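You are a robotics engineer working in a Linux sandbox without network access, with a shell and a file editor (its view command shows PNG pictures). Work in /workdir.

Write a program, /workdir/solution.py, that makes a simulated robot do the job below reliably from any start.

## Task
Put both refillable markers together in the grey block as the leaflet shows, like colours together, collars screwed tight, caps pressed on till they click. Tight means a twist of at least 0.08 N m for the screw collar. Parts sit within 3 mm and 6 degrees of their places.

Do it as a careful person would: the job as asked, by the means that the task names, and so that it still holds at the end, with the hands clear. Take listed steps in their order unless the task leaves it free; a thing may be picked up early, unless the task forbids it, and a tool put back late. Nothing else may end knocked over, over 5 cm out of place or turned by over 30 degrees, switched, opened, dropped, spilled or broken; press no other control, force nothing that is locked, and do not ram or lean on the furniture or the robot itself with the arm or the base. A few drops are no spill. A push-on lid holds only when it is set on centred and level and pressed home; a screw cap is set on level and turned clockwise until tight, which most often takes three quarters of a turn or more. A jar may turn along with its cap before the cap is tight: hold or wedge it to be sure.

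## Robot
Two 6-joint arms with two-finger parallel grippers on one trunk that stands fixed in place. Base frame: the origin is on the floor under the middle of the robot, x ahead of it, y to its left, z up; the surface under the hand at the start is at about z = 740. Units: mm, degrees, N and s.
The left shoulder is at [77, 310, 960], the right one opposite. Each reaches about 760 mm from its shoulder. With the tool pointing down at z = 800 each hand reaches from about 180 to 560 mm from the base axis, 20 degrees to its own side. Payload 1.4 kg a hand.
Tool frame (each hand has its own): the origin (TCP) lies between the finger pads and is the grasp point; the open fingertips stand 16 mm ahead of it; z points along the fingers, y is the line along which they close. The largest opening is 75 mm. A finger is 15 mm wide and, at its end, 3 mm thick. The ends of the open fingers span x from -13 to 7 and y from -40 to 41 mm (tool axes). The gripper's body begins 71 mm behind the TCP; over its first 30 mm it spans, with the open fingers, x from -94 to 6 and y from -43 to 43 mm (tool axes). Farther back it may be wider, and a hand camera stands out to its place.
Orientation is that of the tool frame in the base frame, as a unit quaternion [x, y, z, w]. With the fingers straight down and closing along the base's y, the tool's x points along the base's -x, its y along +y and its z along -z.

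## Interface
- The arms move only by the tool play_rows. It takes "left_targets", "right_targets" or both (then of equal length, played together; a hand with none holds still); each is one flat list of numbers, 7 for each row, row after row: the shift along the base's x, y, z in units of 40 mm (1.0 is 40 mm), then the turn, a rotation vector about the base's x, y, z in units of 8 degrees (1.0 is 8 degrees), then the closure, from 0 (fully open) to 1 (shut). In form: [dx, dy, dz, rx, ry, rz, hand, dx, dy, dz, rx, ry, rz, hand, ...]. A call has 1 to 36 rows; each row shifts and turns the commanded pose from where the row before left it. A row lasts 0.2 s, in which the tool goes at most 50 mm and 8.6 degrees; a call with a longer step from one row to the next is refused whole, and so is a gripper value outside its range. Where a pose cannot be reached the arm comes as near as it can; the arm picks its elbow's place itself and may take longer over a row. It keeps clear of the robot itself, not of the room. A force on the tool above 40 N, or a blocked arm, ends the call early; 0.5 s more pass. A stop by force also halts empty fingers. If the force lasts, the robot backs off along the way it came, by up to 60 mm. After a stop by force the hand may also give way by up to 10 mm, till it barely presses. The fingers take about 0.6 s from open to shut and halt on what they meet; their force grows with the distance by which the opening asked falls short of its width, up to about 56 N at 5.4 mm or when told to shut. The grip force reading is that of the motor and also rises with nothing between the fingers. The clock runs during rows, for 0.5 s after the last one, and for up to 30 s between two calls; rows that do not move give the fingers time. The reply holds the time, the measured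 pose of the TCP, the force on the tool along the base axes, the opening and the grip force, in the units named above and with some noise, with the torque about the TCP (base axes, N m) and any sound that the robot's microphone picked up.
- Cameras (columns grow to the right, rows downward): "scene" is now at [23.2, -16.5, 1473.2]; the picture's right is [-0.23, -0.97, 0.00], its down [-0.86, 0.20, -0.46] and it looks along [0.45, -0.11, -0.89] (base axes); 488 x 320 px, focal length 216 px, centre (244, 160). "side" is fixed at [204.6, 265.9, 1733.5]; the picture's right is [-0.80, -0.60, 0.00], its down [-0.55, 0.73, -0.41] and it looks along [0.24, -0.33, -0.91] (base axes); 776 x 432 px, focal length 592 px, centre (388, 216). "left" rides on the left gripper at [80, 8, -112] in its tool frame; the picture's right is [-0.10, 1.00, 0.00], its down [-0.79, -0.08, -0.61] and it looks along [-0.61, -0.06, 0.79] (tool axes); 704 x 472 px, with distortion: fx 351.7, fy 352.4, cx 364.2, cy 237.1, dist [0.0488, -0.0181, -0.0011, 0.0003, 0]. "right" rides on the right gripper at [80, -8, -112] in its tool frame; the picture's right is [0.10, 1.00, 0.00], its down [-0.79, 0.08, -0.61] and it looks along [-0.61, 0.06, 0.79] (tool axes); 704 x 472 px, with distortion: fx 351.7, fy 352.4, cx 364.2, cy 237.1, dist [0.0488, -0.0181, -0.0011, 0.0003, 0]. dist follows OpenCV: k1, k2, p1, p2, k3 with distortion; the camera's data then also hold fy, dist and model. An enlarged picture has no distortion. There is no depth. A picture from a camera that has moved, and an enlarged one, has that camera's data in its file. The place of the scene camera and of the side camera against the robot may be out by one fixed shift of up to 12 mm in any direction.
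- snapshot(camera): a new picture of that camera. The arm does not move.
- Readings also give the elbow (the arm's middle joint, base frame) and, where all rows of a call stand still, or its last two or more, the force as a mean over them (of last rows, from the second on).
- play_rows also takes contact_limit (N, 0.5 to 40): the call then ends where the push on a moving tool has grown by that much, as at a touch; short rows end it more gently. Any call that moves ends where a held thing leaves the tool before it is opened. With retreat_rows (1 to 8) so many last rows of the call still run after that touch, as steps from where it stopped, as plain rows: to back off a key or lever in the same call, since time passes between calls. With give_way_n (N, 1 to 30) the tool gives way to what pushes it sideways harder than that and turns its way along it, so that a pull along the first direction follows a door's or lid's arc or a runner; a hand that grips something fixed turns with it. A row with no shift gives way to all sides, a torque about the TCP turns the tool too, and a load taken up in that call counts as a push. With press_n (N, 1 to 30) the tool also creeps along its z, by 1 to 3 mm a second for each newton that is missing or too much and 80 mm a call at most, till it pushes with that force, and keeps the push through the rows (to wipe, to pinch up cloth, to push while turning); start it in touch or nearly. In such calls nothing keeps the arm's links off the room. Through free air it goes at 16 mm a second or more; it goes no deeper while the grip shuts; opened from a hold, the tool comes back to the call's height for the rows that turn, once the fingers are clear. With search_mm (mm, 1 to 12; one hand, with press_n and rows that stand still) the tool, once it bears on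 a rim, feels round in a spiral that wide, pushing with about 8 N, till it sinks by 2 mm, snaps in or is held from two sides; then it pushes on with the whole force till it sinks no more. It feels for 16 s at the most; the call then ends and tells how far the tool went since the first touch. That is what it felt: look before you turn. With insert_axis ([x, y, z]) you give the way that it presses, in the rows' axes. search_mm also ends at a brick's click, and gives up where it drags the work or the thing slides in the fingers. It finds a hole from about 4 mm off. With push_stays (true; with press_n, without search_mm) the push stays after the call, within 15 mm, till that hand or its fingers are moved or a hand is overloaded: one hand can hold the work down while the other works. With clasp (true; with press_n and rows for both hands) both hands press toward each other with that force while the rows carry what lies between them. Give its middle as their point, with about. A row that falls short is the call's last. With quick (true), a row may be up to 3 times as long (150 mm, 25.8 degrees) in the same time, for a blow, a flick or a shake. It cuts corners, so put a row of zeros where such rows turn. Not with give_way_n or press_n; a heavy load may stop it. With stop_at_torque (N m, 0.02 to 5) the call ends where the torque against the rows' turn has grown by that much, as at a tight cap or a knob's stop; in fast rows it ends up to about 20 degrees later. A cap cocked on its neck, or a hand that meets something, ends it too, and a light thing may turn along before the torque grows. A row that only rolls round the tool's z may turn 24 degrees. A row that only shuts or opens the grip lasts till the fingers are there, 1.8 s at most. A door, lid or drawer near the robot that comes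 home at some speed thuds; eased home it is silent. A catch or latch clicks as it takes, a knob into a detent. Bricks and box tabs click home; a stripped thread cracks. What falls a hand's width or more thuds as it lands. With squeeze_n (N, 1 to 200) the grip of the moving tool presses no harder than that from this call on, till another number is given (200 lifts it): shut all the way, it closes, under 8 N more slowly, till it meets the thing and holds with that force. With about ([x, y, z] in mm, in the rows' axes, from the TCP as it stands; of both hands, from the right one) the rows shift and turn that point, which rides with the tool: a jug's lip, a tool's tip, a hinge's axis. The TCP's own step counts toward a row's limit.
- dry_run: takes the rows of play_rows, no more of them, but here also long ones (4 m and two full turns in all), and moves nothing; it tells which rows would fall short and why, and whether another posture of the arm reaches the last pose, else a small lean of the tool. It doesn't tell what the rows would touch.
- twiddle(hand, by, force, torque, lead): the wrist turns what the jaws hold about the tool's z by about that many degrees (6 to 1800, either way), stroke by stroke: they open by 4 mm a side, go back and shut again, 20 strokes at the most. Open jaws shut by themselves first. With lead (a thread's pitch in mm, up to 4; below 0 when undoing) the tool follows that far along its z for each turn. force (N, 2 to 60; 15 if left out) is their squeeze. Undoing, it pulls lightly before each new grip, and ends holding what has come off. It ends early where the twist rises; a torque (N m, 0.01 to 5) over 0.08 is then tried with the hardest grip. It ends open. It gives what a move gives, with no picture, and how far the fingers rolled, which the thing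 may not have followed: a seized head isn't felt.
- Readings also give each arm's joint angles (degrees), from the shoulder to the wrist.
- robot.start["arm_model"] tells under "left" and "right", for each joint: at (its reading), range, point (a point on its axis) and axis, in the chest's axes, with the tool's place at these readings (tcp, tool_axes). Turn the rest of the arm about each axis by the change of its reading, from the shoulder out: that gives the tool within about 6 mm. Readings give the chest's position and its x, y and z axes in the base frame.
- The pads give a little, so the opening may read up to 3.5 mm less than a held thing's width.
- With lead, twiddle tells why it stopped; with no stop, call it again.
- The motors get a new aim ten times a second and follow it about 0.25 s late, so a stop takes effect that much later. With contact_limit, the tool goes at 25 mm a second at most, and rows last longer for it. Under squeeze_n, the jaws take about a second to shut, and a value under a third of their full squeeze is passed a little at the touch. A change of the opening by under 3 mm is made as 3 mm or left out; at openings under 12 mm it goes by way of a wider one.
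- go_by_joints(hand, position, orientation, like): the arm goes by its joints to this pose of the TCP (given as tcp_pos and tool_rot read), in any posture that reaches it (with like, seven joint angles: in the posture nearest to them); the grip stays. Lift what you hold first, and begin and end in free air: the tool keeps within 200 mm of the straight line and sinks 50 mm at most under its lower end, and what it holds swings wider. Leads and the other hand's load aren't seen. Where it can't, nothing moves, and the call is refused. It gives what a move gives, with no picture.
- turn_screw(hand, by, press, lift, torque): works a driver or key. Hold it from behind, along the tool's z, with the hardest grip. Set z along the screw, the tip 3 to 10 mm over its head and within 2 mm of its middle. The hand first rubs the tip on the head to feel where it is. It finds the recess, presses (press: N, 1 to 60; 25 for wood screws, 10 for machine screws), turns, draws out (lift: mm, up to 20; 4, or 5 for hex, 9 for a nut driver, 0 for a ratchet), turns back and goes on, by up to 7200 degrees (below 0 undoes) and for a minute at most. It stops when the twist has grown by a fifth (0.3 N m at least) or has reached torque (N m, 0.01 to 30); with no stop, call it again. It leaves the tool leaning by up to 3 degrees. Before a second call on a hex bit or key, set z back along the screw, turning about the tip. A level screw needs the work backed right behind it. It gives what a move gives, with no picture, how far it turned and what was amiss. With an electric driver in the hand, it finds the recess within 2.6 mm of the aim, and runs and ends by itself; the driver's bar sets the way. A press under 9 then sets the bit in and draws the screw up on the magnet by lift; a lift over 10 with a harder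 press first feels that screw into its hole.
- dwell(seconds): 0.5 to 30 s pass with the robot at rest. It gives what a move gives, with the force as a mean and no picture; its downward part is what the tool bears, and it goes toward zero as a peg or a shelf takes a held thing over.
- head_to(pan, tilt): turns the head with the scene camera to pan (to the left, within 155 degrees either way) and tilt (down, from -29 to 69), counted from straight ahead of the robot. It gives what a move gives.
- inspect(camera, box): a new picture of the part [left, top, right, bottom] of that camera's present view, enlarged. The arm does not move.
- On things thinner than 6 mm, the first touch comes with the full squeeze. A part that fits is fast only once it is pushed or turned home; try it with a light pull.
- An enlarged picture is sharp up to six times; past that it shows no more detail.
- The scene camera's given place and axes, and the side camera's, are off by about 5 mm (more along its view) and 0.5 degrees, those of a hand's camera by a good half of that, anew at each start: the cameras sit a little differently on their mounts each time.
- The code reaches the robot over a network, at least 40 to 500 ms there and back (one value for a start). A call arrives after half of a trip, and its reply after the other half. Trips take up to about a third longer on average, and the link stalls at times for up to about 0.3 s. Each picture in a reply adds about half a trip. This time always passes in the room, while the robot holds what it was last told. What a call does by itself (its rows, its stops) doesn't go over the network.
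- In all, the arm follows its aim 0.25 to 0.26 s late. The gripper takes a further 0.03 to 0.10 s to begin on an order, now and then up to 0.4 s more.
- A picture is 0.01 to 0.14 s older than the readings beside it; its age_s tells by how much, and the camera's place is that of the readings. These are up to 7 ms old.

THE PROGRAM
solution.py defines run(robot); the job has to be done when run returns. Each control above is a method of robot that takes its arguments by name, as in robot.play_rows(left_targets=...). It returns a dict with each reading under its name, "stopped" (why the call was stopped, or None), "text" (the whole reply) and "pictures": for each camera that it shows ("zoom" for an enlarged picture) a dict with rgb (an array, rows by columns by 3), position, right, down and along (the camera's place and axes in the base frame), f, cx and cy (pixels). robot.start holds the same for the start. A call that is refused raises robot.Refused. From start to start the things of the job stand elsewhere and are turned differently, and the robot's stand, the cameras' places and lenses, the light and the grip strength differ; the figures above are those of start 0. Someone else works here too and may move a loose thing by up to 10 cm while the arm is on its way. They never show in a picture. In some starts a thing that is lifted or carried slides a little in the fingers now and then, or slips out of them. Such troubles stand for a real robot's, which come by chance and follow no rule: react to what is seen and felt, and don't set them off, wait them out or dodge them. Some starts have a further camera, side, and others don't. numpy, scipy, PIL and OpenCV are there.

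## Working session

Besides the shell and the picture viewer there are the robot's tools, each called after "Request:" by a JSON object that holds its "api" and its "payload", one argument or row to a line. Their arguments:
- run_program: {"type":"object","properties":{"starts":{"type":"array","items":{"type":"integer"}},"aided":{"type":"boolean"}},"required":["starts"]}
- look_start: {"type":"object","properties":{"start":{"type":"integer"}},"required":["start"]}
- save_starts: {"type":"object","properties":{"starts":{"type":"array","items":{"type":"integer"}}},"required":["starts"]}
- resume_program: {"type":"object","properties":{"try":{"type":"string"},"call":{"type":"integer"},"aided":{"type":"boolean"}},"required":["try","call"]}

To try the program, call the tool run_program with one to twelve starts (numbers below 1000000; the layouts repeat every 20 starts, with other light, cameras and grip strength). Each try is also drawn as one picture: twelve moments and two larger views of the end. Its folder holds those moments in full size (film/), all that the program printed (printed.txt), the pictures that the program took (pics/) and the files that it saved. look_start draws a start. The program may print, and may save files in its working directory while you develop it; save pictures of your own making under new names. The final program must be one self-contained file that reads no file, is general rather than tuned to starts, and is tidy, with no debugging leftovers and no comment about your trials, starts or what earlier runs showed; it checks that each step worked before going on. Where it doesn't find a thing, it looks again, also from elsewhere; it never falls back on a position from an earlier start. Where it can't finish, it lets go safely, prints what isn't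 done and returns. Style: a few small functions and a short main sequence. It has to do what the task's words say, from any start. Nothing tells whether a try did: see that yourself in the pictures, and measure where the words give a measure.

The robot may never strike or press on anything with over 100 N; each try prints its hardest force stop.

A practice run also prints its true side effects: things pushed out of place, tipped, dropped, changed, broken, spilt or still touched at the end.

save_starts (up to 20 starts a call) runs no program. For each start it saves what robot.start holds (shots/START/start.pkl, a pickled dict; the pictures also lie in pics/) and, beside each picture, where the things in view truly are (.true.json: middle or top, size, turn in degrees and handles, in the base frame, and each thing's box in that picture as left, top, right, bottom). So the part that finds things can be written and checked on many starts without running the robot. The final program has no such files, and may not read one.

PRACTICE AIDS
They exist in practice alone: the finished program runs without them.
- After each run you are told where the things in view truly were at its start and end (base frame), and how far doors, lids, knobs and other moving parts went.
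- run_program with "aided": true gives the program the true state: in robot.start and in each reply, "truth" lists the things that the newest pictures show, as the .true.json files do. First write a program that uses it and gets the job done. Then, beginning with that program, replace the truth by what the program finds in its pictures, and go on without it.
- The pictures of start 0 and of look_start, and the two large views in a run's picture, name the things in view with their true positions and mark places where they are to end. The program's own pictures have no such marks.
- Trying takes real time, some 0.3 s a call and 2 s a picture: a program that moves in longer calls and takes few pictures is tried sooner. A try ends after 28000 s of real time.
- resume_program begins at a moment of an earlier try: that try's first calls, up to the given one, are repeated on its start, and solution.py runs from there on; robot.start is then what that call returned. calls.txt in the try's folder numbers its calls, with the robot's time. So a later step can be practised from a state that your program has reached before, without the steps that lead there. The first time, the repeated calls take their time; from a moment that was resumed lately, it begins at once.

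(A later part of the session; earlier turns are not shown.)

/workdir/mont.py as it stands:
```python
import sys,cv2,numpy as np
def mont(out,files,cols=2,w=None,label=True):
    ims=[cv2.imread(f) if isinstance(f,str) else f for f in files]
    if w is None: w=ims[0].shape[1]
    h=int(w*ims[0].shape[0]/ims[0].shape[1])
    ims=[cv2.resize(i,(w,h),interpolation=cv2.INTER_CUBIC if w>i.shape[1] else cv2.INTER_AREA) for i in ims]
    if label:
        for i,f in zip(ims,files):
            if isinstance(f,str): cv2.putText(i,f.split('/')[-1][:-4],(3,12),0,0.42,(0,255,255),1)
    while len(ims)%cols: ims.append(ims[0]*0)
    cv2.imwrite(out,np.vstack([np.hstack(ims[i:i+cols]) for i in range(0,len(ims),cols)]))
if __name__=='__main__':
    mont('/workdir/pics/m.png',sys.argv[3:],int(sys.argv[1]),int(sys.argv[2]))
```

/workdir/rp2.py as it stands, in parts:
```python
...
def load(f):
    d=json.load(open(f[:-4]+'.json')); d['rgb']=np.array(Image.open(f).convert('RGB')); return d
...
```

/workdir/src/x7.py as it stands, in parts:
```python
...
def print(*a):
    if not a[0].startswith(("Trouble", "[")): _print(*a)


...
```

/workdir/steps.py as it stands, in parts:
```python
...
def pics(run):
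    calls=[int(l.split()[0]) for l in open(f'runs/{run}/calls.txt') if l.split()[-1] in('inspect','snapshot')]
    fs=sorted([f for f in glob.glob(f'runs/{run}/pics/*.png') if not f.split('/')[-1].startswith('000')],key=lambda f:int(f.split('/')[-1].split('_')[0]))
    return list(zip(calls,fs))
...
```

Request:
{"api": "run_program", "payload": {
  "starts": [165,166,167,168,169,170,171,172,173,174]
}}

```text
start 165: the program ran to its end; ended at 1047 s after 755 calls; force stops 0; side effects: none; picture: runs/044_start165/film.png
truly, at the start (base frame, mm): marker barrel middle [610.0, 135.0, 792.0], turned -90.0 degrees; mixing ball middle [470.0, 230.0, 760.0], turned -90.0 degrees; paint valve middle [470.0, 130.0, 765.0], turned -90.0 degrees; foam ring middle [535.0, 205.0, 755.0], turned -90.0 degrees; felt nib middle [470.0, 180.0, 767.0], turned -90.0 degrees; marker barrel middle [610.0, -135.0, 792.0], turned -90.0 degrees; mixing ball middle [470.0, -230.0, 760.0], turned -90.0 degrees; paint valve middle [470.0, -130.0, 765.0], turned -90.0 degrees; foam ring middle [535.0, -205.0, 755.0], turned -90.0 degrees; felt nib middle [470.0, -180.0, 767.0], turned -90.0 degrees; screw collar middle [537.0, 135.0, 771.0], turned -90.0 degrees; marker cap middle [610.0, 210.0, 782.0], turned -90.0 degrees; screw collar middle [537.0, -135.0, 771.0], turned -90.0 degrees; marker cap middle [610.0, -210.0, 782.0], turned -90.0 degrees
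truly, at the end (base frame, mm): marker barrel middle [541.0, 44.0, 801.0], turned -90.0 degrees; mixing ball middle [541.0, 47.0, 781.0], turned -111.0 degrees; paint valve middle [541.0, 44.0, 840.0], turned -97.0 degrees; foam ring middle [541.0, 43.0, 850.0], turned -110.0 degrees; felt nib middle [541.0, 45.0, 873.0], turned -89.0 degrees; marker barrel middle [541.0, -45.0, 801.0], turned -90.0 degrees; mixing ball middle [542.0, -45.0, 781.0], turned -57.0 degrees; paint valve middle [541.0, -45.0, 840.0], turned -92.0 degrees; foam ring middle [540.0, -45.0, 850.0], turned -76.0 degrees; felt nib middle [541.0, -45.0, 873.0], turned -80.0 degrees; screw collar middle [541.0, 44.0, 850.0], turned -99.0 degrees; marker cap middle [541.0, 44.0, 862.0], turned -109.0 degrees; screw collar middle [541.0, -45.0, 850.0], turned -81.0 degrees; marker cap middle [541.0, -45.0, 862.0], turned -70.0 degrees; filling block middle [540.0, 0.0, 762.0], turned -90.0 degrees; marker ware board middle [540.0, 0.0, 749.0], turned -90.0 degrees
Both markers are put together.

start 166: the program ran to its end; ended at 1301 s after 781 calls; force stops 0; side effects: none; picture: runs/044_start166/film.png
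truly, at the start (base frame, mm): marker barrel middle [610.0, 135.0, 792.0], turned -90.0 degrees; paint valve middle [470.0, 130.0, 765.0], turned -90.0 degrees; foam ring middle [535.0, 205.0, 755.0], turned -90.0 degrees; felt nib middle [470.0, 180.0, 767.0], turned -90.0 degrees; marker barrel middle [610.0, -135.0, 792.0], turned -90.0 degrees; mixing ball middle [470.0, -230.0, 760.0], turned -90.0 degrees; paint valve middle [470.0, -130.0, 765.0], turned -90.0 degrees; foam ring middle [535.0, -205.0, 755.0], turned -90.0 degrees; felt nib middle [470.0, -180.0, 767.0], turned -90.0 degrees; screw collar middle [537.0, 135.0, 771.0], turned -90.0 degrees; marker cap middle [610.0, 210.0, 782.0], turned -90.0 degrees; screw collar middle [537.0, -135.0, 771.0], turned -90.0 degrees; marker cap middle [610.0, -210.0, 782.0], turned -90.0 degrees
truly, at the end (base frame, mm): marker barrel middle [540.0, 45.0, 801.0], turned -90.0 degrees; paint valve middle [540.0, 46.0, 840.0], turned -108.0 degrees; foam ring middle [540.0, 46.0, 850.0], turned -121.0 degrees; felt nib middle [540.0, 46.0, 873.0], turned -100.0 degrees; marker barrel middle [540.0, -45.0, 801.0], turned -90.0 degrees; mixing ball middle [539.0, -46.0, 781.0], turned -71.0 degrees; paint valve middle [540.0, -45.0, 840.0], turned -86.0 degrees; foam ring middle [540.0, -45.0, 850.0], turned -74.0 degrees; felt nib middle [540.0, -45.0, 873.0], turned -67.0 degrees; screw collar middle [540.0, 45.0, 850.0], turned -99.0 degrees; marker cap middle [540.0, 45.0, 862.0], turned -109.0 degrees; screw collar middle [540.0, -45.0, 850.0], turned -79.0 degrees; marker cap middle [540.0, -45.0, 862.0], turned -69.0 degrees; filling block middle [540.0, 0.0, 762.0], turned -90.0 degrees; marker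 ware board middle [540.0, 0.0, 749.0], turned -90.0 degrees
Both markers are put together.

start 167: the program ran to its end; ended at 1774 s after 1469 calls; force stops 0; side effects: none; picture: runs/044_start167/film.png
truly, at the start (base frame, mm): marker barrel middle [610.0, 135.0, 792.0], turned -90.0 degrees; mixing ball middle [470.0, 230.0, 760.0], turned -90.0 degrees; paint valve middle [470.0, 130.0, 765.0], turned -90.0 degrees; foam ring middle [535.0, 205.0, 755.0], turned -90.0 degrees; felt nib middle [470.0, 180.0, 767.0], turned -90.0 degrees; marker barrel middle [610.0, -135.0, 792.0], turned -90.0 degrees; mixing ball middle [470.0, -230.0, 760.0], turned -90.0 degrees; paint valve middle [470.0, -130.0, 765.0], turned -90.0 degrees; foam ring middle [535.0, -205.0, 755.0], turned -90.0 degrees; felt nib middle [470.0, -180.0, 767.0], turned -90.0 degrees; screw collar middle [537.0, 135.0, 771.0], turned -90.0 degrees; marker cap middle [610.0, 210.0, 782.0], turned -90.0 degrees; screw collar middle [537.0, -135.0, 771.0], turned -90.0 degrees; marker cap middle [610.0, -210.0, 782.0], turned -90.0 degrees
truly, at the end (base frame, mm): marker barrel middle [540.0, 45.0, 801.0], turned -178.0 degrees; mixing ball middle [540.0, 45.0, 781.0], turned -87.0 degrees; paint valve middle [540.0, 45.0, 840.0], turned -95.0 degrees; foam ring middle [540.0, 45.0, 850.0], turned -112.0 degrees; felt nib middle [541.0, 45.0, 873.0], turned -106.0 degrees; marker barrel middle [541.0, -44.0, 801.0], turned -90.0 degrees; paint valve middle [541.0, -44.0, 840.0], turned -91.0 degrees; foam ring middle [541.0, -44.0, 850.0], turned -84.0 degrees; felt nib middle [541.0, -45.0, 873.0], turned -54.0 degrees; screw collar middle [540.0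, 45.0, 850.0], turned -97.0 degrees; marker cap middle [845.0, 477.0, 757.0], turned 39.0 degrees; screw collar middle [541.0, -44.0, 850.0], turned -75.0 degrees; marker cap middle [541.0, -44.0, 862.0], turned -69.0 degrees; filling block middle [541.0, 0.0, 762.0], turned -90.0 degrees; marker ware board middle [540.0, 0.0, 749.0], turned -90.0 degrees
Trouble: the left arm was stopped: stopped in row 4 (left hand): the held thing left the tool; the commanded pose is now the measured one
Trouble: the blue marker is not where it was
Trouble: the blue collar is not where it was
Trouble: the orange cap is not where it was
Trouble: the orange cap is not where it was
Trouble: the orange cap is not where it was
Trouble: the orange cap is not where it was
Trouble: the orange cap is not where it was
Trouble: the orange cap is not where it was
Trouble: the orange cap is not where it was
Trouble: the orange cap is not where it was
Not done: orange cap

start 168: the program ran to its end; ended at 1250 s after 789 calls; force stops 0; side effects: none; picture: runs/044_start168/film.png
truly, at the start (base frame, mm): marker barrel middle [610.0, 135.0, 792.0], turned -90.0 degrees; mixing ball middle [470.0, 230.0, 760.0], turned -90.0 degrees; paint valve middle [470.0, 130.0, 765.0], turned -90.0 degrees; foam ring middle [535.0, 205.0, 755.0], turned -90.0 degrees; felt nib middle [470.0, 180.0, 767.0], turned -90.0 degrees; marker barrel middle [610.0, -135.0, 792.0], turned -90.0 degrees; mixing ball middle [470.0, -230.0, 760.0], turned -90.0 degrees; paint valve middle [470.0, -130.0, 765.0], turned -90.0 degrees; foam ring middle [535.0, -205.0, 755.0], turned -90.0 degrees; felt nib middle [470.0, -180.0, 767.0], turned -90.0 degrees; screw collar middle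 [537.0, 135.0, 771.0], turned -90.0 degrees; marker cap middle [610.0, 210.0, 782.0], turned -90.0 degrees; screw collar middle [537.0, -135.0, 771.0], turned -90.0 degrees; marker cap middle [610.0, -210.0, 782.0], turned -90.0 degrees
truly, at the end (base frame, mm): marker barrel middle [541.0, 45.0, 801.0], turned -90.0 degrees; mixing ball middle [541.0, 47.0, 781.0], turned -108.0 degrees; paint valve middle [541.0, 45.0, 840.0], turned -114.0 degrees; foam ring middle [542.0, 44.0, 850.0], turned -120.0 degrees; felt nib middle [541.0, 45.0, 873.0], turned -103.0 degrees; marker barrel middle [541.0, -45.0, 801.0], turned -90.0 degrees; mixing ball middle [543.0, -45.0, 781.0], turned -76.0 degrees; paint valve middle [541.0, -45.0, 840.0], turned -86.0 degrees; foam ring middle [540.0, -45.0, 850.0], turned -64.0 degrees; felt nib middle [541.0, -45.0, 873.0], turned -77.0 degrees; screw collar middle [541.0, 45.0, 850.0], turned -99.0 degrees; marker cap middle [541.0, 45.0, 862.0], turned -109.0 degrees; screw collar middle [541.0, -45.0, 850.0], turned -81.0 degrees; marker cap middle [541.0, -45.0, 862.0], turned -69.0 degrees; filling block middle [540.0, 0.0, 762.0], turned -90.0 degrees; marker ware board middle [540.0, 0.0, 749.0], turned -90.0 degrees
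Both markers are put together.

start 169: the program ran to its end; ended at 1245 s after 777 calls; force stops 0; side effects: none; picture: runs/044_start169/film.png
truly, at the start (base frame, mm): marker barrel middle [610.0, 135.0, 792.0], turned -90.0 degrees; mixing ball middle [470.0, 230.0, 760.0], turned -90.0 degrees; paint valve middle [470.0, 130.0, 765.0], turned -90.0 degrees; foam ring middle [535.0, 205.0, 755.0], turned -90.0 degrees; felt nib middle [470.0, 180.0, 767.0], turned -90.0 degrees; marker barrel middle [610.0, -135.0, 792.0], turned -90.0 degrees; mixing ball middle [470.0, -230.0, 760.0], turned -90.0 degrees; paint valve middle [470.0, -130.0, 765.0], turned -90.0 degrees; foam ring middle [535.0, -205.0, 755.0], turned -90.0 degrees; felt nib middle [470.0, -180.0, 767.0], turned -90.0 degrees; screw collar middle [537.0, 135.0, 771.0], turned -90.0 degrees; marker cap middle [610.0, 210.0, 782.0], turned -90.0 degrees; screw collar middle [537.0, -135.0, 771.0], turned -90.0 degrees; marker cap middle [610.0, -210.0, 782.0], turned -90.0 degrees; filling block middle [540.0, 0.0, 762.0], turned -90.0 degrees; marker ware board middle [540.0, 0.0, 749.0], turned -90.0 degrees
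truly, at the end (base frame, mm): marker barrel middle [540.0, 44.0, 801.0], turned -90.0 degrees; mixing ball middle [540.0, 43.0, 781.0], turned -110.0 degrees; paint valve middle [541.0, 44.0, 840.0], turned -94.0 degrees; foam ring middle [540.0, 44.0, 850.0], turned -113.0 degrees; felt nib middle [540.0, 45.0, 873.0], turned -103.0 degrees; marker barrel middle [541.0, -45.0, 801.0], turned -90.0 degrees; mixing ball middle [541.0, -46.0, 781.0], turned -75.0 degrees; paint valve middle [541.0, -46.0, 840.0], turned -86.0 degrees; foam ring middle [541.0, -46.0, 850.0], turned -76.0 degrees; felt nib middle [541.0, -45.0, 873.0], turned -69.0 degrees; screw collar middle [540.0, 44.0, 850.0], turned -99.0 degrees; marker cap middle [540.0, 44.0, 862.0], turned -110.0 degrees; screw collar middle [541.0, -45.0, 850.0], turned -81.0 degrees; marker cap middle [541.0, -45.0, 862.0], turned -70.0 degrees; filling block middle [540.0, 0.0, 762.0], turned -90.0 degrees; marker ware board middle [540.0, 0.0, 749.0], turned -90.0 degrees
Both markers are put together.

start 170: the program ran to its end; ended at 1158 s after 818 calls; force stops 0; side effects: none; picture: runs/044_start170/film.png
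truly, at the start (base frame, mm): marker barrel middle [610.0, 135.0, 792.0], turned -90.0 degrees; mixing ball middle [470.0, 230.0, 760.0], turned -90.0 degrees; paint valve middle [470.0, 130.0, 765.0], turned -90.0 degrees; foam ring middle [535.0, 205.0, 755.0], turned -90.0 degrees; felt nib middle [470.0, 180.0, 767.0], turned -90.0 degrees; marker barrel middle [610.0, -135.0, 792.0], turned -90.0 degrees; mixing ball middle [470.0, -230.0, 760.0], turned -90.0 degrees; paint valve middle [470.0, -130.0, 765.0], turned -90.0 degrees; foam ring middle [535.0, -205.0, 755.0], turned -90.0 degrees; felt nib middle [470.0, -180.0, 767.0], turned -90.0 degrees; screw collar middle [537.0, 135.0, 771.0], turned -90.0 degrees; marker cap middle [610.0, 210.0, 782.0], turned -90.0 degrees; screw collar middle [537.0, -135.0, 771.0], turned -90.0 degrees; marker cap middle [610.0, -210.0, 782.0], turned -90.0 degrees
truly, at the end (base frame, mm): marker barrel middle [541.0, 45.0, 801.0], turned -90.0 degrees; mixing ball middle [541.0, 45.0, 781.0], turned -104.0 degrees; paint valve middle [541.0, 45.0, 840.0], turned -97.0 degrees; foam ring middle [542.0, 45.0, 850.0], turned -108.0 degrees; felt nib middle [541.0, 45.0, 873.0], turned -99.0 degrees; marker barrel middle [541.0, -45.0, 801.0], turned -90.0 degrees; paint valve middle [541.0, -45.0, 840.0], turned -97.0 degrees; foam ring middle [541.0, -45.0, 850.0], turned -75.0 degrees; felt nib middle [541.0, -45.0, 873.0], turned -76.0 degrees; screw collar middle [541.0, 45.0, 850.0], turned -99.0 degrees; marker cap middle [541.0, 45.0, 862.0], turned -109.0 degrees; screw collar middle [541.0, -45.0, 850.0], turned -81.0 degrees; marker cap middle [541.0, -45.0, 862.0], turned -71.0 degrees; filling block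 middle [540.0, 0.0, 762.0], turned -90.0 degrees; marker ware board middle [540.0, 0.0, 749.0], turned -90.0 degrees
Trouble: the orange marker is not where it was
Both markers are put together.

start 171: the program ran to its end; ended at 1303 s after 743 calls; force stops 0; side effects: none; picture: runs/044_start171/film.png
truly, at the start (base frame, mm): marker barrel middle [610.0, 135.0, 792.0], turned -90.0 degrees; paint valve middle [470.0, 130.0, 765.0], turned -90.0 degrees; foam ring middle [535.0, 205.0, 755.0], turned -90.0 degrees; felt nib middle [470.0, 180.0, 767.0], turned -90.0 degrees; marker barrel middle [610.0, -135.0, 792.0], turned -90.0 degrees; paint valve middle [470.0, -130.0, 765.0], turned -90.0 degrees; foam ring middle [535.0, -205.0, 755.0], turned -90.0 degrees; felt nib middle [470.0, -180.0, 767.0], turned -90.0 degrees; screw collar middle [537.0, 135.0, 771.0], turned -90.0 degrees; marker cap middle [610.0, 210.0, 782.0], turned -90.0 degrees; screw collar middle [537.0, -135.0, 771.0], turned -90.0 degrees; marker cap middle [610.0, -210.0, 782.0], turned -90.0 degrees
truly, at the end (base frame, mm): marker barrel middle [540.0, 45.0, 801.0], turned -90.0 degrees; paint valve middle [540.0, 44.0, 840.0], turned -99.0 degrees; foam ring middle [540.0, 44.0, 850.0], turned -120.0 degrees; felt nib middle [540.0, 45.0, 873.0], turned -101.0 degrees; marker barrel middle [541.0, -45.0, 801.0], turned -90.0 degrees; paint valve middle [540.0, -45.0, 840.0], turned -85.0 degrees; foam ring middle [540.0, -45.0, 850.0], turned -73.0 degrees; screw collar middle [540.0, 45.0, 850.0], turned -99.0 degrees; marker cap middle [540.0, 45.0, 862.0], turned -112.0 degrees; screw collar middle [541.0, -45.0, 850.0], turned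 -81.0 degrees; marker cap middle [541.0, -45.0, 862.0], turned -67.0 degrees; filling block middle [540.0, 0.0, 762.0], turned -90.0 degrees; marker ware board middle [540.0, 0.0, 749.0], turned -90.0 degrees
Both markers are put together.

start 172: the program ran to its end; ended at 1261 s after 833 calls; force stops 0; side effects: none; picture: runs/044_start172/film.png
truly, at the start (base frame, mm): marker barrel middle [610.0, 135.0, 792.0], turned -90.0 degrees; mixing ball middle [470.0, 230.0, 760.0], turned -90.0 degrees; paint valve middle [470.0, 130.0, 765.0], turned -90.0 degrees; foam ring middle [535.0, 205.0, 755.0], turned -90.0 degrees; felt nib middle [470.0, 180.0, 767.0], turned -90.0 degrees; marker barrel middle [610.0, -135.0, 792.0], turned -90.0 degrees; mixing ball middle [470.0, -230.0, 760.0], turned -90.0 degrees; paint valve middle [470.0, -130.0, 765.0], turned -90.0 degrees; foam ring middle [535.0, -205.0, 755.0], turned -90.0 degrees; felt nib middle [470.0, -180.0, 767.0], turned -90.0 degrees; screw collar middle [537.0, 135.0, 771.0], turned -90.0 degrees; marker cap middle [610.0, 210.0, 782.0], turned -90.0 degrees; screw collar middle [537.0, -135.0, 771.0], turned -90.0 degrees; marker cap middle [610.0, -210.0, 782.0], turned -90.0 degrees
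truly, at the end (base frame, mm): marker barrel middle [540.0, 45.0, 801.0], turned -90.0 degrees; mixing ball middle [540.0, 46.0, 781.0], turned -103.0 degrees; paint valve middle [540.0, 45.0, 840.0], turned -108.0 degrees; foam ring middle [540.0, 45.0, 850.0], turned -121.0 degrees; felt nib middle [540.0, 45.0, 873.0], turned -114.0 degrees; marker barrel middle [541.0, -45.0, 801.0], turned -90.0 degrees; mixing ball middle [543.0, -45.0, 781.0], turned -67.0 degrees; paint valve middle [541.0, -44.0, 840.0], turned -102.0 degrees; foam ring middle [541.0, -44.0, 850.0], turned -89.0 degrees; felt nib middle [541.0, -44.0, 873.0], turned -73.0 degrees; screw collar middle [540.0, 45.0, 850.0], turned -99.0 degrees; marker cap middle [540.0, 45.0, 862.0], turned -110.0 degrees; screw collar middle [541.0, -45.0, 850.0], turned -81.0 degrees; marker cap middle [541.0, -45.0, 862.0], turned -70.0 degrees; filling block middle [541.0, 0.0, 762.0], turned -90.0 degrees; marker ware board middle [540.0, 0.0, 749.0], turned -90.0 degrees
Trouble: the blue ring is not where it was
Both markers are put together.

start 173: the program ran to its end; ended at 1113 s after 784 calls; force stops 0; side effects: none; picture: runs/044_start173/film.png
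truly, at the start (base frame, mm): marker barrel middle [610.0, 135.0, 792.0], turned -90.0 degrees; mixing ball middle [470.0, 230.0, 760.0], turned -90.0 degrees; paint valve middle [470.0, 130.0, 765.0], turned -90.0 degrees; foam ring middle [535.0, 205.0, 755.0], turned -90.0 degrees; felt nib middle [470.0, 180.0, 767.0], turned -90.0 degrees; marker barrel middle [610.0, -135.0, 792.0], turned -90.0 degrees; mixing ball middle [470.0, -230.0, 760.0], turned -90.0 degrees; paint valve middle [470.0, -130.0, 765.0], turned -90.0 degrees; foam ring middle [535.0, -205.0, 755.0], turned -90.0 degrees; felt nib middle [470.0, -180.0, 767.0], turned -90.0 degrees; screw collar middle [537.0, 135.0, 771.0], turned -90.0 degrees; marker cap middle [610.0, 210.0, 782.0], turned -90.0 degrees; screw collar middle [537.0, -135.0, 771.0], turned -90.0 degrees; marker cap middle [610.0, -210.0, 782.0], turned -90.0 degrees; filling block middle [540.0, 0.0, 762.0], turned -90.0 degrees; marker ware board middle [540.0, 0.0, 749.0], turned -90.0 degrees
truly, at the end (base frame, mm): marker barrel middle [541.0, 45.0, 801.0], turned -89.0 degrees; mixing ball middle [541.0, 43.0, 781.0], turned -107.0 degrees; paint valve middle [541.0, 44.0, 840.0], turned -86.0 degrees; foam ring middle [541.0, 44.0, 850.0], turned -102.0 degrees; felt nib middle [541.0, 45.0, 873.0], turned -103.0 degrees; marker barrel middle [541.0, -45.0, 801.0], turned -91.0 degrees; mixing ball middle [542.0, -46.0, 781.0], turned -74.0 degrees; paint valve middle [541.0, -45.0, 840.0], turned -89.0 degrees; foam ring middle [541.0, -45.0, 850.0], turned -85.0 degrees; felt nib middle [541.0, -45.0, 873.0], turned -71.0 degrees; screw collar middle [541.0, 45.0, 850.0], turned -98.0 degrees; marker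 cap middle [541.0, 45.0, 862.0], turned -112.0 degrees; screw collar middle [541.0, -45.0, 850.0], turned -82.0 degrees; marker cap middle [541.0, -45.0, 862.0], turned -74.0 degrees; filling block middle [541.0, 0.0, 762.0], turned -90.0 degrees; marker ware board middle [540.0, 0.0, 749.0], turned -90.0 degrees
Both markers are put together.

start 174: the program ran to its end; ended at 1092 s after 821 calls; force stops 0; side effects: none; picture: runs/044_start174/film.png
truly, at the start (base frame, mm): marker barrel middle [610.0, 135.0, 792.0], turned -90.0 degrees; mixing ball middle [470.0, 230.0, 760.0], turned -90.0 degrees; paint valve middle [470.0, 130.0, 765.0], turned -90.0 degrees; foam ring middle [535.0, 205.0, 755.0], turned -90.0 degrees; felt nib middle [470.0, 180.0, 767.0], turned -90.0 degrees; marker barrel middle [610.0, -135.0, 792.0], turned -90.0 degrees; mixing ball middle [470.0, -230.0, 760.0], turned -90.0 degrees; paint valve middle [470.0, -130.0, 765.0], turned -90.0 degrees; foam ring middle [535.0, -205.0, 755.0], turned -90.0 degrees; felt nib middle [470.0, -180.0, 767.0], turned -90.0 degrees; screw collar middle [537.0, 135.0, 771.0], turned -90.0 degrees; marker cap middle [610.0, 210.0, 782.0], turned -90.0 degrees; screw collar middle [537.0, -135.0, 771.0], turned -90.0 degrees; marker cap middle [610.0, -210.0, 782.0], turned -90.0 degrees
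truly, at the end (base frame, mm): marker barrel middle [541.0, 45.0, 801.0], turned -90.0 degrees; mixing ball middle [541.0, 47.0, 781.0], turned -40.0 degrees; paint valve middle [541.0, 45.0, 840.0], turned -97.0 degrees; foam ring middle [541.0, 45.0, 850.0], turned -144.0 degrees; felt nib middle [541.0, 45.0, 873.0], turned -103.0 degrees; marker barrel middle [541.0, -44.0, 801.0], turned -90.0 degrees; mixing ball middle [541.0, -46.0, 781.0], turned -72.0 degrees; paint valve middle [541.0, -45.0, 840.0], turned -61.0 degrees; foam ring middle [540.0, -44.0, 850.0], turned -55.0 degrees; felt nib middle [541.0, -44.0, 873.0], turned -76.0 degrees; screw collar middle [541.0, 45.0, 850.0], turned -98.0 degrees; marker cap middle [541.0, 45.0, 862.0], turned -105.0 degrees; screw collar middle [541.0, -44.0, 850.0], turned -81.0 degrees; marker cap middle [541.0, -44.0, 862.0], turned -70.0 degrees; filling block middle [541.0, 0.0, 762.0], turned -90.0 degrees; marker ware board middle [540.0, 0.0, 749.0], turned -90.0 degrees
Trouble: the orange ring is not where it was
Both markers are put together.
```

```bash
cd /workdir && ls runs/044_start167 && head -80 runs/044_start167/calls.txt | cut -c1-220 && cat steps.py | head -60
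```

```text
calls.txt
film
film.png
pics
printed.txt
solution.py
1 0.9 s play_rows
2 2.8 s play_rows
3 3.7 s play_rows
4 6.0 s play_rows
5 7.4 s head_to
6 7.6 s snapshot
7 8.6 s inspect
8 8.9 s inspect
9 9.5 s inspect
10 12.3 s play_rows
11 12.5 s inspect
12 15.6 s play_rows
13 15.8 s inspect
14 16.3 s inspect
15 18.1 s play_rows
16 18.3 s inspect
17 18.8 s inspect
18 20.5 s play_rows
19 20.7 s inspect
20 21.2 s inspect
21 22.7 s play_rows
22 23.1 s inspect
23 24.6 s inspect
24 26.1 s play_rows
25 29.3 s play_rows
26 31.4 s play_rows
27 31.6 s inspect
28 34.4 s play_rows
29 34.6 s inspect
30 35.1 s inspect
31 36.6 s play_rows
32 36.9 s inspect
33 37.4 s inspect
34 39.1 s play_rows
35 39.3 s inspect
36 39.8 s inspect
37 41.3 s play_rows
38 41.5 s inspect
39 43.8 s play_rows
40 46.9 s play_rows
41 47.1 s inspect
42 49.5 s dry_run
43 49.7 s dry_run
44 50.6 s play_rows
45 54.3 s play_rows
46 54.6 s inspect
47 57.1 s play_rows
48 57.3 s inspect
49 60.6 s play_rows
50 60.8 s inspect
51 63.3 s play_rows
52 65.2 s play_rows
53 65.3 s inspect
54 67.6 s play_rows
55 68.9 s play_rows
56 70.2 s play_rows
57 71.2 s play_rows
58 74.8 s play_rows
59 75.0 s inspect
60 76.4 s inspect
61 78.3 s inspect
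62 78.8 s inspect
63 79.3 s inspect
64 79.8 s inspect
65 80.3 s inspect
66 80.8 s inspect
67 81.3 s inspect
68 81.8 s inspect
69 82.3 s inspect
70 82.8 s inspect
71 83.7 s dry_run
72 83.9 s dry_run
73 84.1 s dry_run
74 84.3 s dry_run
75 84.5 s dry_run
76 85.4 s play_rows
77 88.5 s play_rows
78 88.7 s inspect
79 89.0 s inspect
80 89.3 s inspect
"""steps.py RUN : calls at which the head looks;  steps.py COLS W RUN:CALL ... : pictures at or before these calls"""
import sys,glob,json,cv2
from mont import mont
def pics(run):
    calls=[int(l.split()[0]) for l in open(f'runs/{run}/calls.txt') if l.split()[-1] in('inspect','snapshot')]
    fs=sorted([f for f in glob.glob(f'runs/{run}/pics/*.png') if not f.split('/')[-1].startswith('000')],key=lambda f:int(f.split('/')[-1].split('_')[0]))
    return list(zip(calls,fs))
if len(sys.argv)==2:
    for d in sorted(glob.glob(f'runs/{sys.argv[1]}*')):
        print(d[5:],*[c for c,f in pics(d[5:]) if c>20 and json.load(open(f[:-4]+'.json'))['position'][2]>1400])
else:
    w=int(sys.argv[2]); ims=[]
    for a in sys.argv[3:]:
        r,cs=a.split(':'); r=r.replace('_','_start')
        for c in cs.split(','):
            c,f=[x for x in pics(r) if x[0]<=int(c)][-1]
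            im=cv2.resize(cv2.imread(f)[::-1,::-1],(w,w*2//3),interpolation=cv2.INTER_AREA); cv2.putText(im,f'{r[9:]}:{c}',(3,14),0,.5,(0,0,255),2); ims.append(im)
    mont('pics/m.png',ims,int(sys.argv[1]),w)
```

View /workdir/runs/044_start167/film.png

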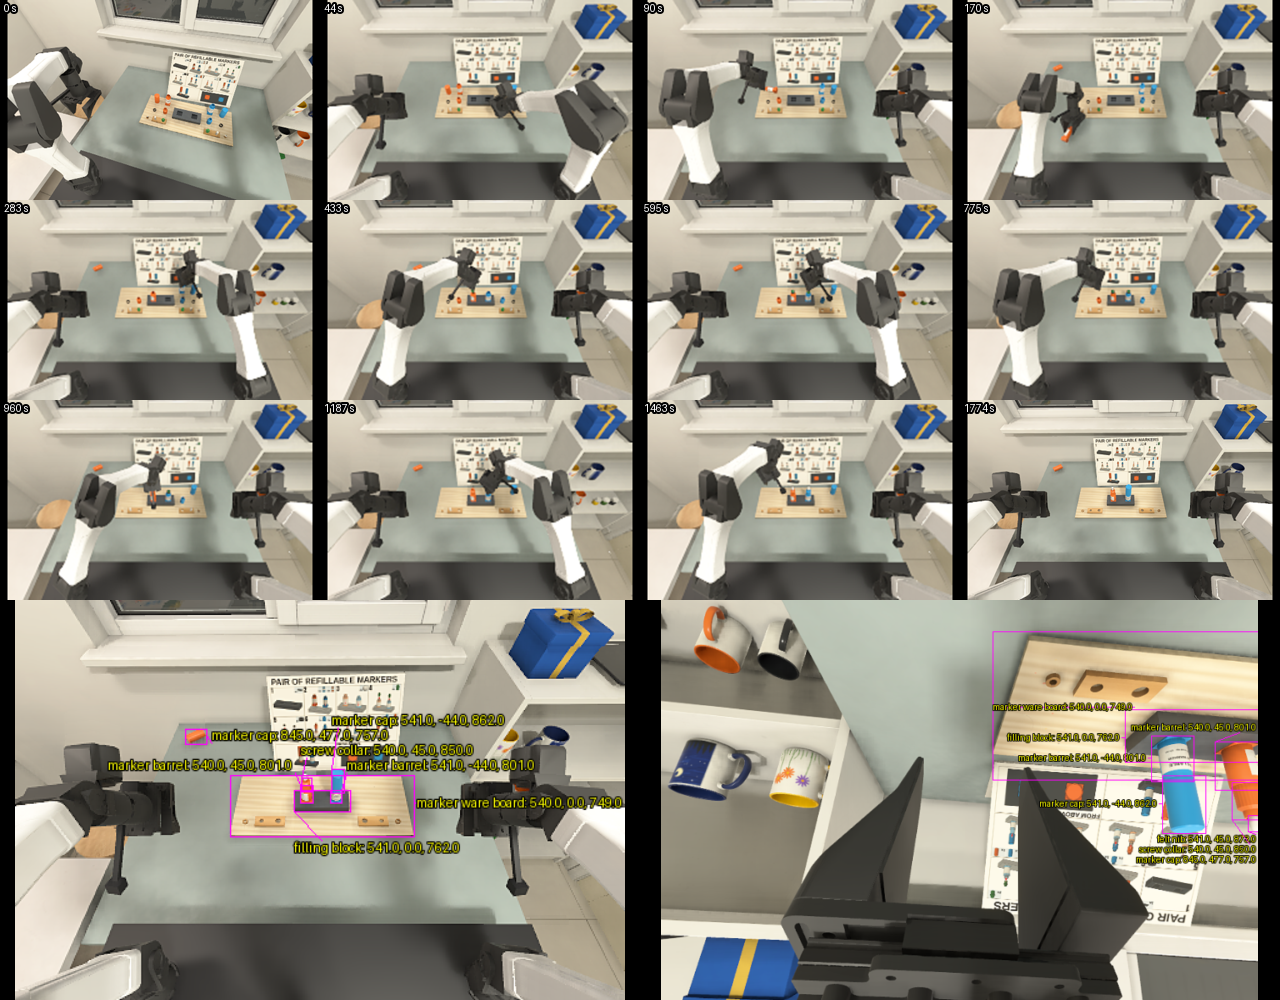

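```bash
cd /workdir && sed -n 80,150p runs/044_start167/calls.txt | awk '{printf "%s:%s:%s ", $1,$2,$4}' && python3 steps.py 4 400 044_167:50,53,59,60,61,62,64,66,68,70,78,80,84,90,96,104
```

```text
80:89.3:inspect 81:90.0:dry_run 82:90.2:dry_run 83:90.4:dry_run 84:90.6:dry_run 85:91.5:play_rows 86:94.3:play_rows 87:94.5:inspect 88:94.9:inspect 89:95.2:inspect 90:108.3:dry_run 91:108.5:dry_run 92:109.5:play_rows 93:112.5:play_rows 94:112.7:inspect 95:115.6:play_rows 96:115.7:inspect 97:118.8:play_rows 98:119.0:inspect 99:122.1:play_rows 100:124.0:play_rows 101:124.2:inspect 102:126.0:play_rows 103:130.2:play_rows 104:130.4:inspect 105:132.3:play_rows 106:132.5:inspect 107:135.4:play_rows 108:136.7:play_rows 109:137.2:dry_run 110:137.4:dry_run 111:138.7:play_rows 112:140.0:play_rows 113:140.2:inspect 114:140.9:inspect 115:141.2:inspect 116:141.8:dry_run 117:142.0:dry_run 118:142.9:play_rows 119:146.1:play_rows 120:146.2:inspect 121:146.8:inspect 122:147.1:inspect 123:159.4:dry_run 124:159.7:dry_run 125:160.6:play_rows 126:164.1:play_rows 127:164.3:inspect 128:167.4:play_rows 129:167.6:inspect 130:170.4:play_rows 131:170.7:inspect 132:173.1:play_rows 133:174.6:play_rows 134:174.8:inspect 135:176.4:play_rows 136:179.8:play_rows 137:179.9:inspect 138:181.4:play_rows 139:181.6:inspect 140:184.3:play_rows 141:185.6:play_rows 142:186.1:dry_run 143:186.3:dry_run 144:187.7:play_rows 145:189.3:play_rows 146:189.5:inspect 147:189.9:inspect 148:190.2:inspect 149:190.8:dry_run 150:191.0:dry_run 
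```

View /workdir/pics/m.png

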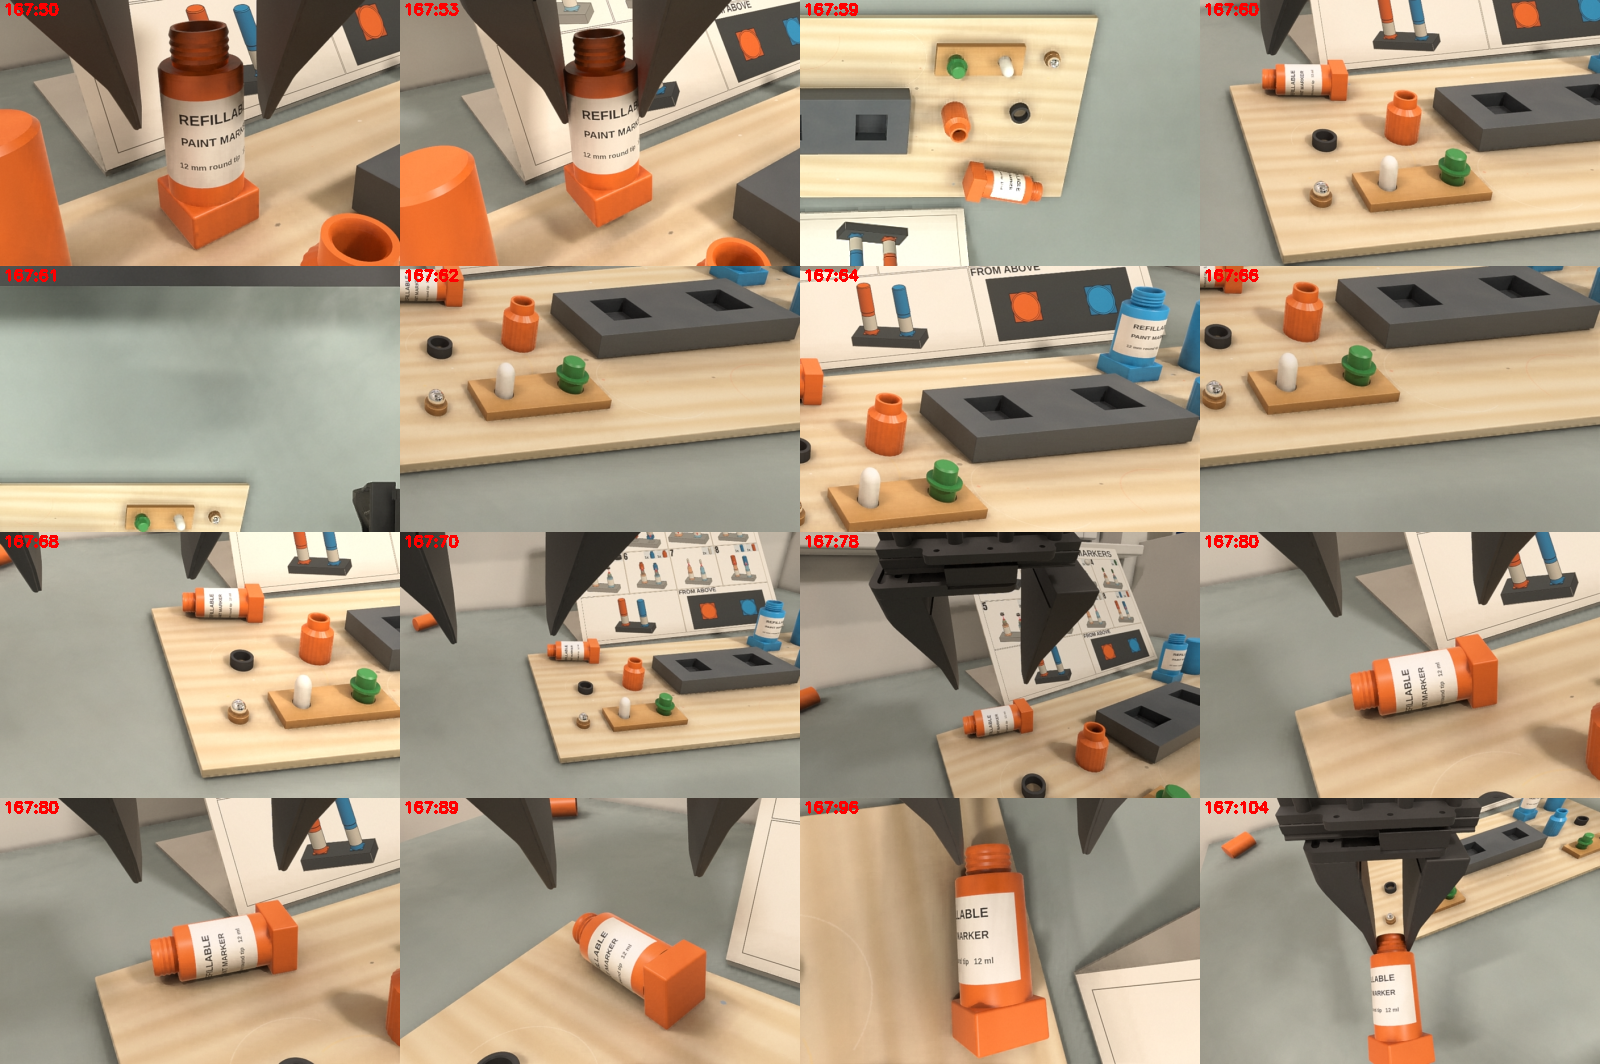

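```bash
cd /workdir && python3 steps.py 044
```

```text
044_start165 42 80 124 155 184 218 254 294 336 458 580 614 652 704
044_start166 42 86 138 167 198 240 282 318 356 482 607 643 679 731
044_start167 41 59 61 63 65 67 69 199 240 242 244 246 248 250 280 311 313 315 317 319 321 364 402 404 406 408 410 412 450 534 536 589 591 593 595 597 599 726 748 888 890 892 894 896 898 937 973 975 977 979 981 983 996 998 1000 1002 1004 1006 1008 1010 1012 1014 1016 1018 1038 1040 1042 1044 1046 1048 1050 1052 1054 1056 1058 1060 1083 1085 1087 1089 1091 1093 1095 1097 1099 1101 1103 1105 1125 1127 1129 1131 1133 1135 1137 1139 1141 1143 1145 1147 1183 1185 1187 1189 1191 1193 1195 1197 1199 1201 1203 1205 1261 1263 1265 1267 1269 1271 1273 1275 1277 1279 1281 1283 1337 1339 1341 1343 1345 1347 1349 1351 1353 1355 1357 1359 1415
044_start168 42 83 131 166 201 239 283 320 355 479 602 648 684 736
044_start169 42 96 137 170 201 241 279 318 350 476 600 634 666 725
044_start170 42 92 136 169 198 234 274 310 357 500 630 671 709 763
044_start171 42 80 124 157 186 220 256 297 329 453 573 607 641 692
044_start172 42 88 132 165 200 240 286 324 336 393 515 645 687 727 782
044_start173 42 86 130 161 190 230 270 304 352 474 598 639 681 732
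044_start174 42 89 146 177 206 246 284 296 348 386 514 634 678 718 770
```

```bash
cd /workdir && python3 steps.py 6 300 044_166:152,158,161,163,166,198 044_170:184,189,192,194,197,234 044_171:142,148,151,153,156,157 044_171:172,177,180,182,185,186 044_171:630,636,640,641,692,743
```

```text
(no output)
```

View /workdir/pics/m.png

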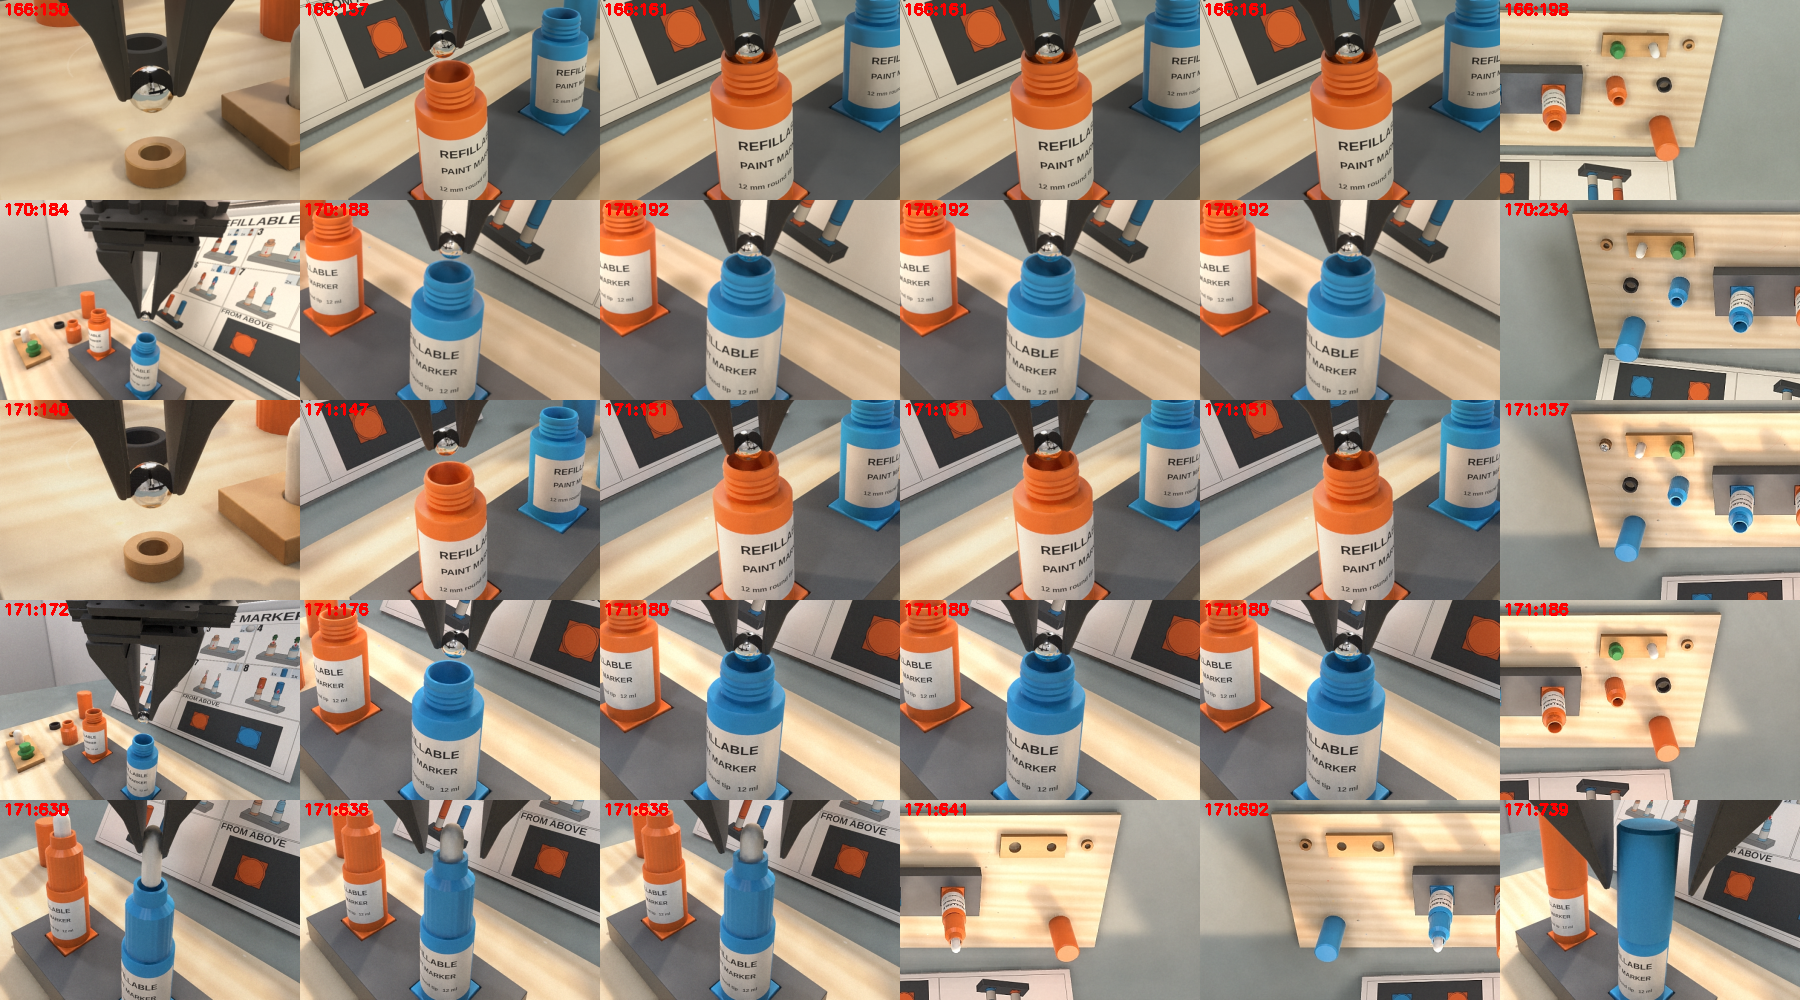

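```bash
cd /workdir && cmp solution.py runs/044_start167/solution.py && echo same && python3 - <<'E'
import json,glob,pickle,numpy as np,sys
sys.argv=['x','none']
import steps
for c,f in steps.pics('044_start167'):
    if 46<=c<=60: print(c,json.load(open(f[:-4]+'.json'))['position'])
s=pickle.load(open(sorted(glob.glob('shots/*/start.pkl'))[0],'rb'))
print(s['arm_model']['left'])
E
grep -n "^def \|^class \|^    def " solution.py | sed -n 1,140p | awk -F'[:(]' '{printf "%s:%s; ", $1,$2}'
```

```text
same
46 [492.6, 204.1, 919.3]
48 [493.6, 201.7, 917.0]
50 [494.2, 199.7, 863.5]
53 [494.9, 199.6, 880.8]
59 [35.0, -0.1, 1482.8]
60 [195.9, 332.9, 1007.4]
{'at': [-30.23, 5.15, 0.0, 100.68, 73.86, 90.46, -30.02], 'range': [[-148.0, 173.0], [-88.0, 118.0], [0.0, 0.0], [2.0, 175.0], [-88.0, 88.0], [2.0, 178.0], [-118.0, 118.0]], 'point': [[60.0, 300.0, -40.9], [77.3, 310.0, 0.0], [77.3, 310.0, 0.0], [97.8, 322.0, 262.9], [315.6, 448.9, 253.8], [350.0, 469.0, 180.0], [315.9, 449.5, 144.5]], 'axis': [[0.0, 0.0, -1.0], [-0.5035, 0.864, 0.0], [0.0, 0.0, 0.0], [-0.5035, 0.864, 0.0], [-0.5035, 0.864, 0.0], [0.864, 0.5035, 0.0053], [-0.0005, -0.0097, 1.0]], 'slides': [False, False, False, False, False, False, False], 'tcp': [272.0, 450.6, 13.5], 'tool_axes': [[-1.0, -0.0036, -0.0005], [-0.0036, 0.9999, 0.0097], [0.0005, 0.0097, -1.0]]}
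18:class Trouble; 27:def frame; 34:def apply; 38:def gap; 44:def moved; 49:def up; 53:def spin; 57:def yaw_of; 61:def tilt_of; 65:def slant_of; 70:def upright; 76:def line; 82:class Rim; 85:    def __init__; 89:    def edges; 92:    def hides; 96:class Hull; 99:    def __init__; 102:    def edges; 108:    def hides; 115:class Lathe; 118:    def __init__; 122:    def edges; 139:    def hides; 151:class Thing; 154:    def __init__; 157:    def hides; 161:    def edges; 178:def finger_pair; 184:def gripper_points; 217:class View; 220:    def __init__; 234:    def project; 238:    def box; 245:    def outline; 254:    def slopes; 259:    def edge_field; 267:    def nearest_edges; 281:    def mask; 292:    def share; 296:def sample; 300:def scores; 307:def rough_offsets; 318:def fit; 325:    def poses; 329:    def place; 356:def search; 393:class Arm; 396:    def __init__; 408:    def read; 411:    def read_tool; 414:    def chain; 424:    def posture; 435:    def effects; 442:    def learn; 457:    def note; 464:    def fingers; 467:    def eye; 470:    def facing; 475:    def look; 483:    def rows; 486:    def play; 495:    def aim_for; 502:    def reaches; 505:    def follow; 512:    def path; 517:    def go; 523:    def fly; 531:    def settle; 537:    def grip; 542:    def holds; 576:class Part; 577:    def __init__; 585:    def surround; 588:    def middle; 591:    def lies; 594:    def astray; 598:    def resting; 604:    def lose; 609:def around; 613:def best_of; 617:def level; 624:def refine; 643:class Bench; 646:    def __init__; 652:    def things; 655:    def obstacles; 658:    def marker; 661:    def seat; 666:    def over_seat; 669:    def look; 672:    def find_board; 687:    def ground; 694:    def spot; 713:    def find_parts; 724:    def sight; 738:    def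 measure; 744:def see_loose; 756:def see_held; 767:def see_joint; 793:def travel; 803:def rest; 807:def find_fingers; 824:def calibrate; 835:def clashes; 847:def choose; 855:def usual_grasp; 859:def grasps; 878:def lookouts; 886:def guesses; 898:def confirm; 910:def make_out; 934:def hover; 941:def reach_for; 958:def pick; 971:def release; 982:def set_down; 997:def locate; 1006:def fetch; 1021:def hand_in_marker; 1028:def line_up; 1038:def lower; 1052:def insert; 1068:def screw; 1070:    def hand; 1093:def press; 1108:def look_again; 1124:def add; 1145:def free_hand; 1159:def attempt; 1169:def prepare; 1179:def next_part; 1186:def install; 1198:def run; 
```

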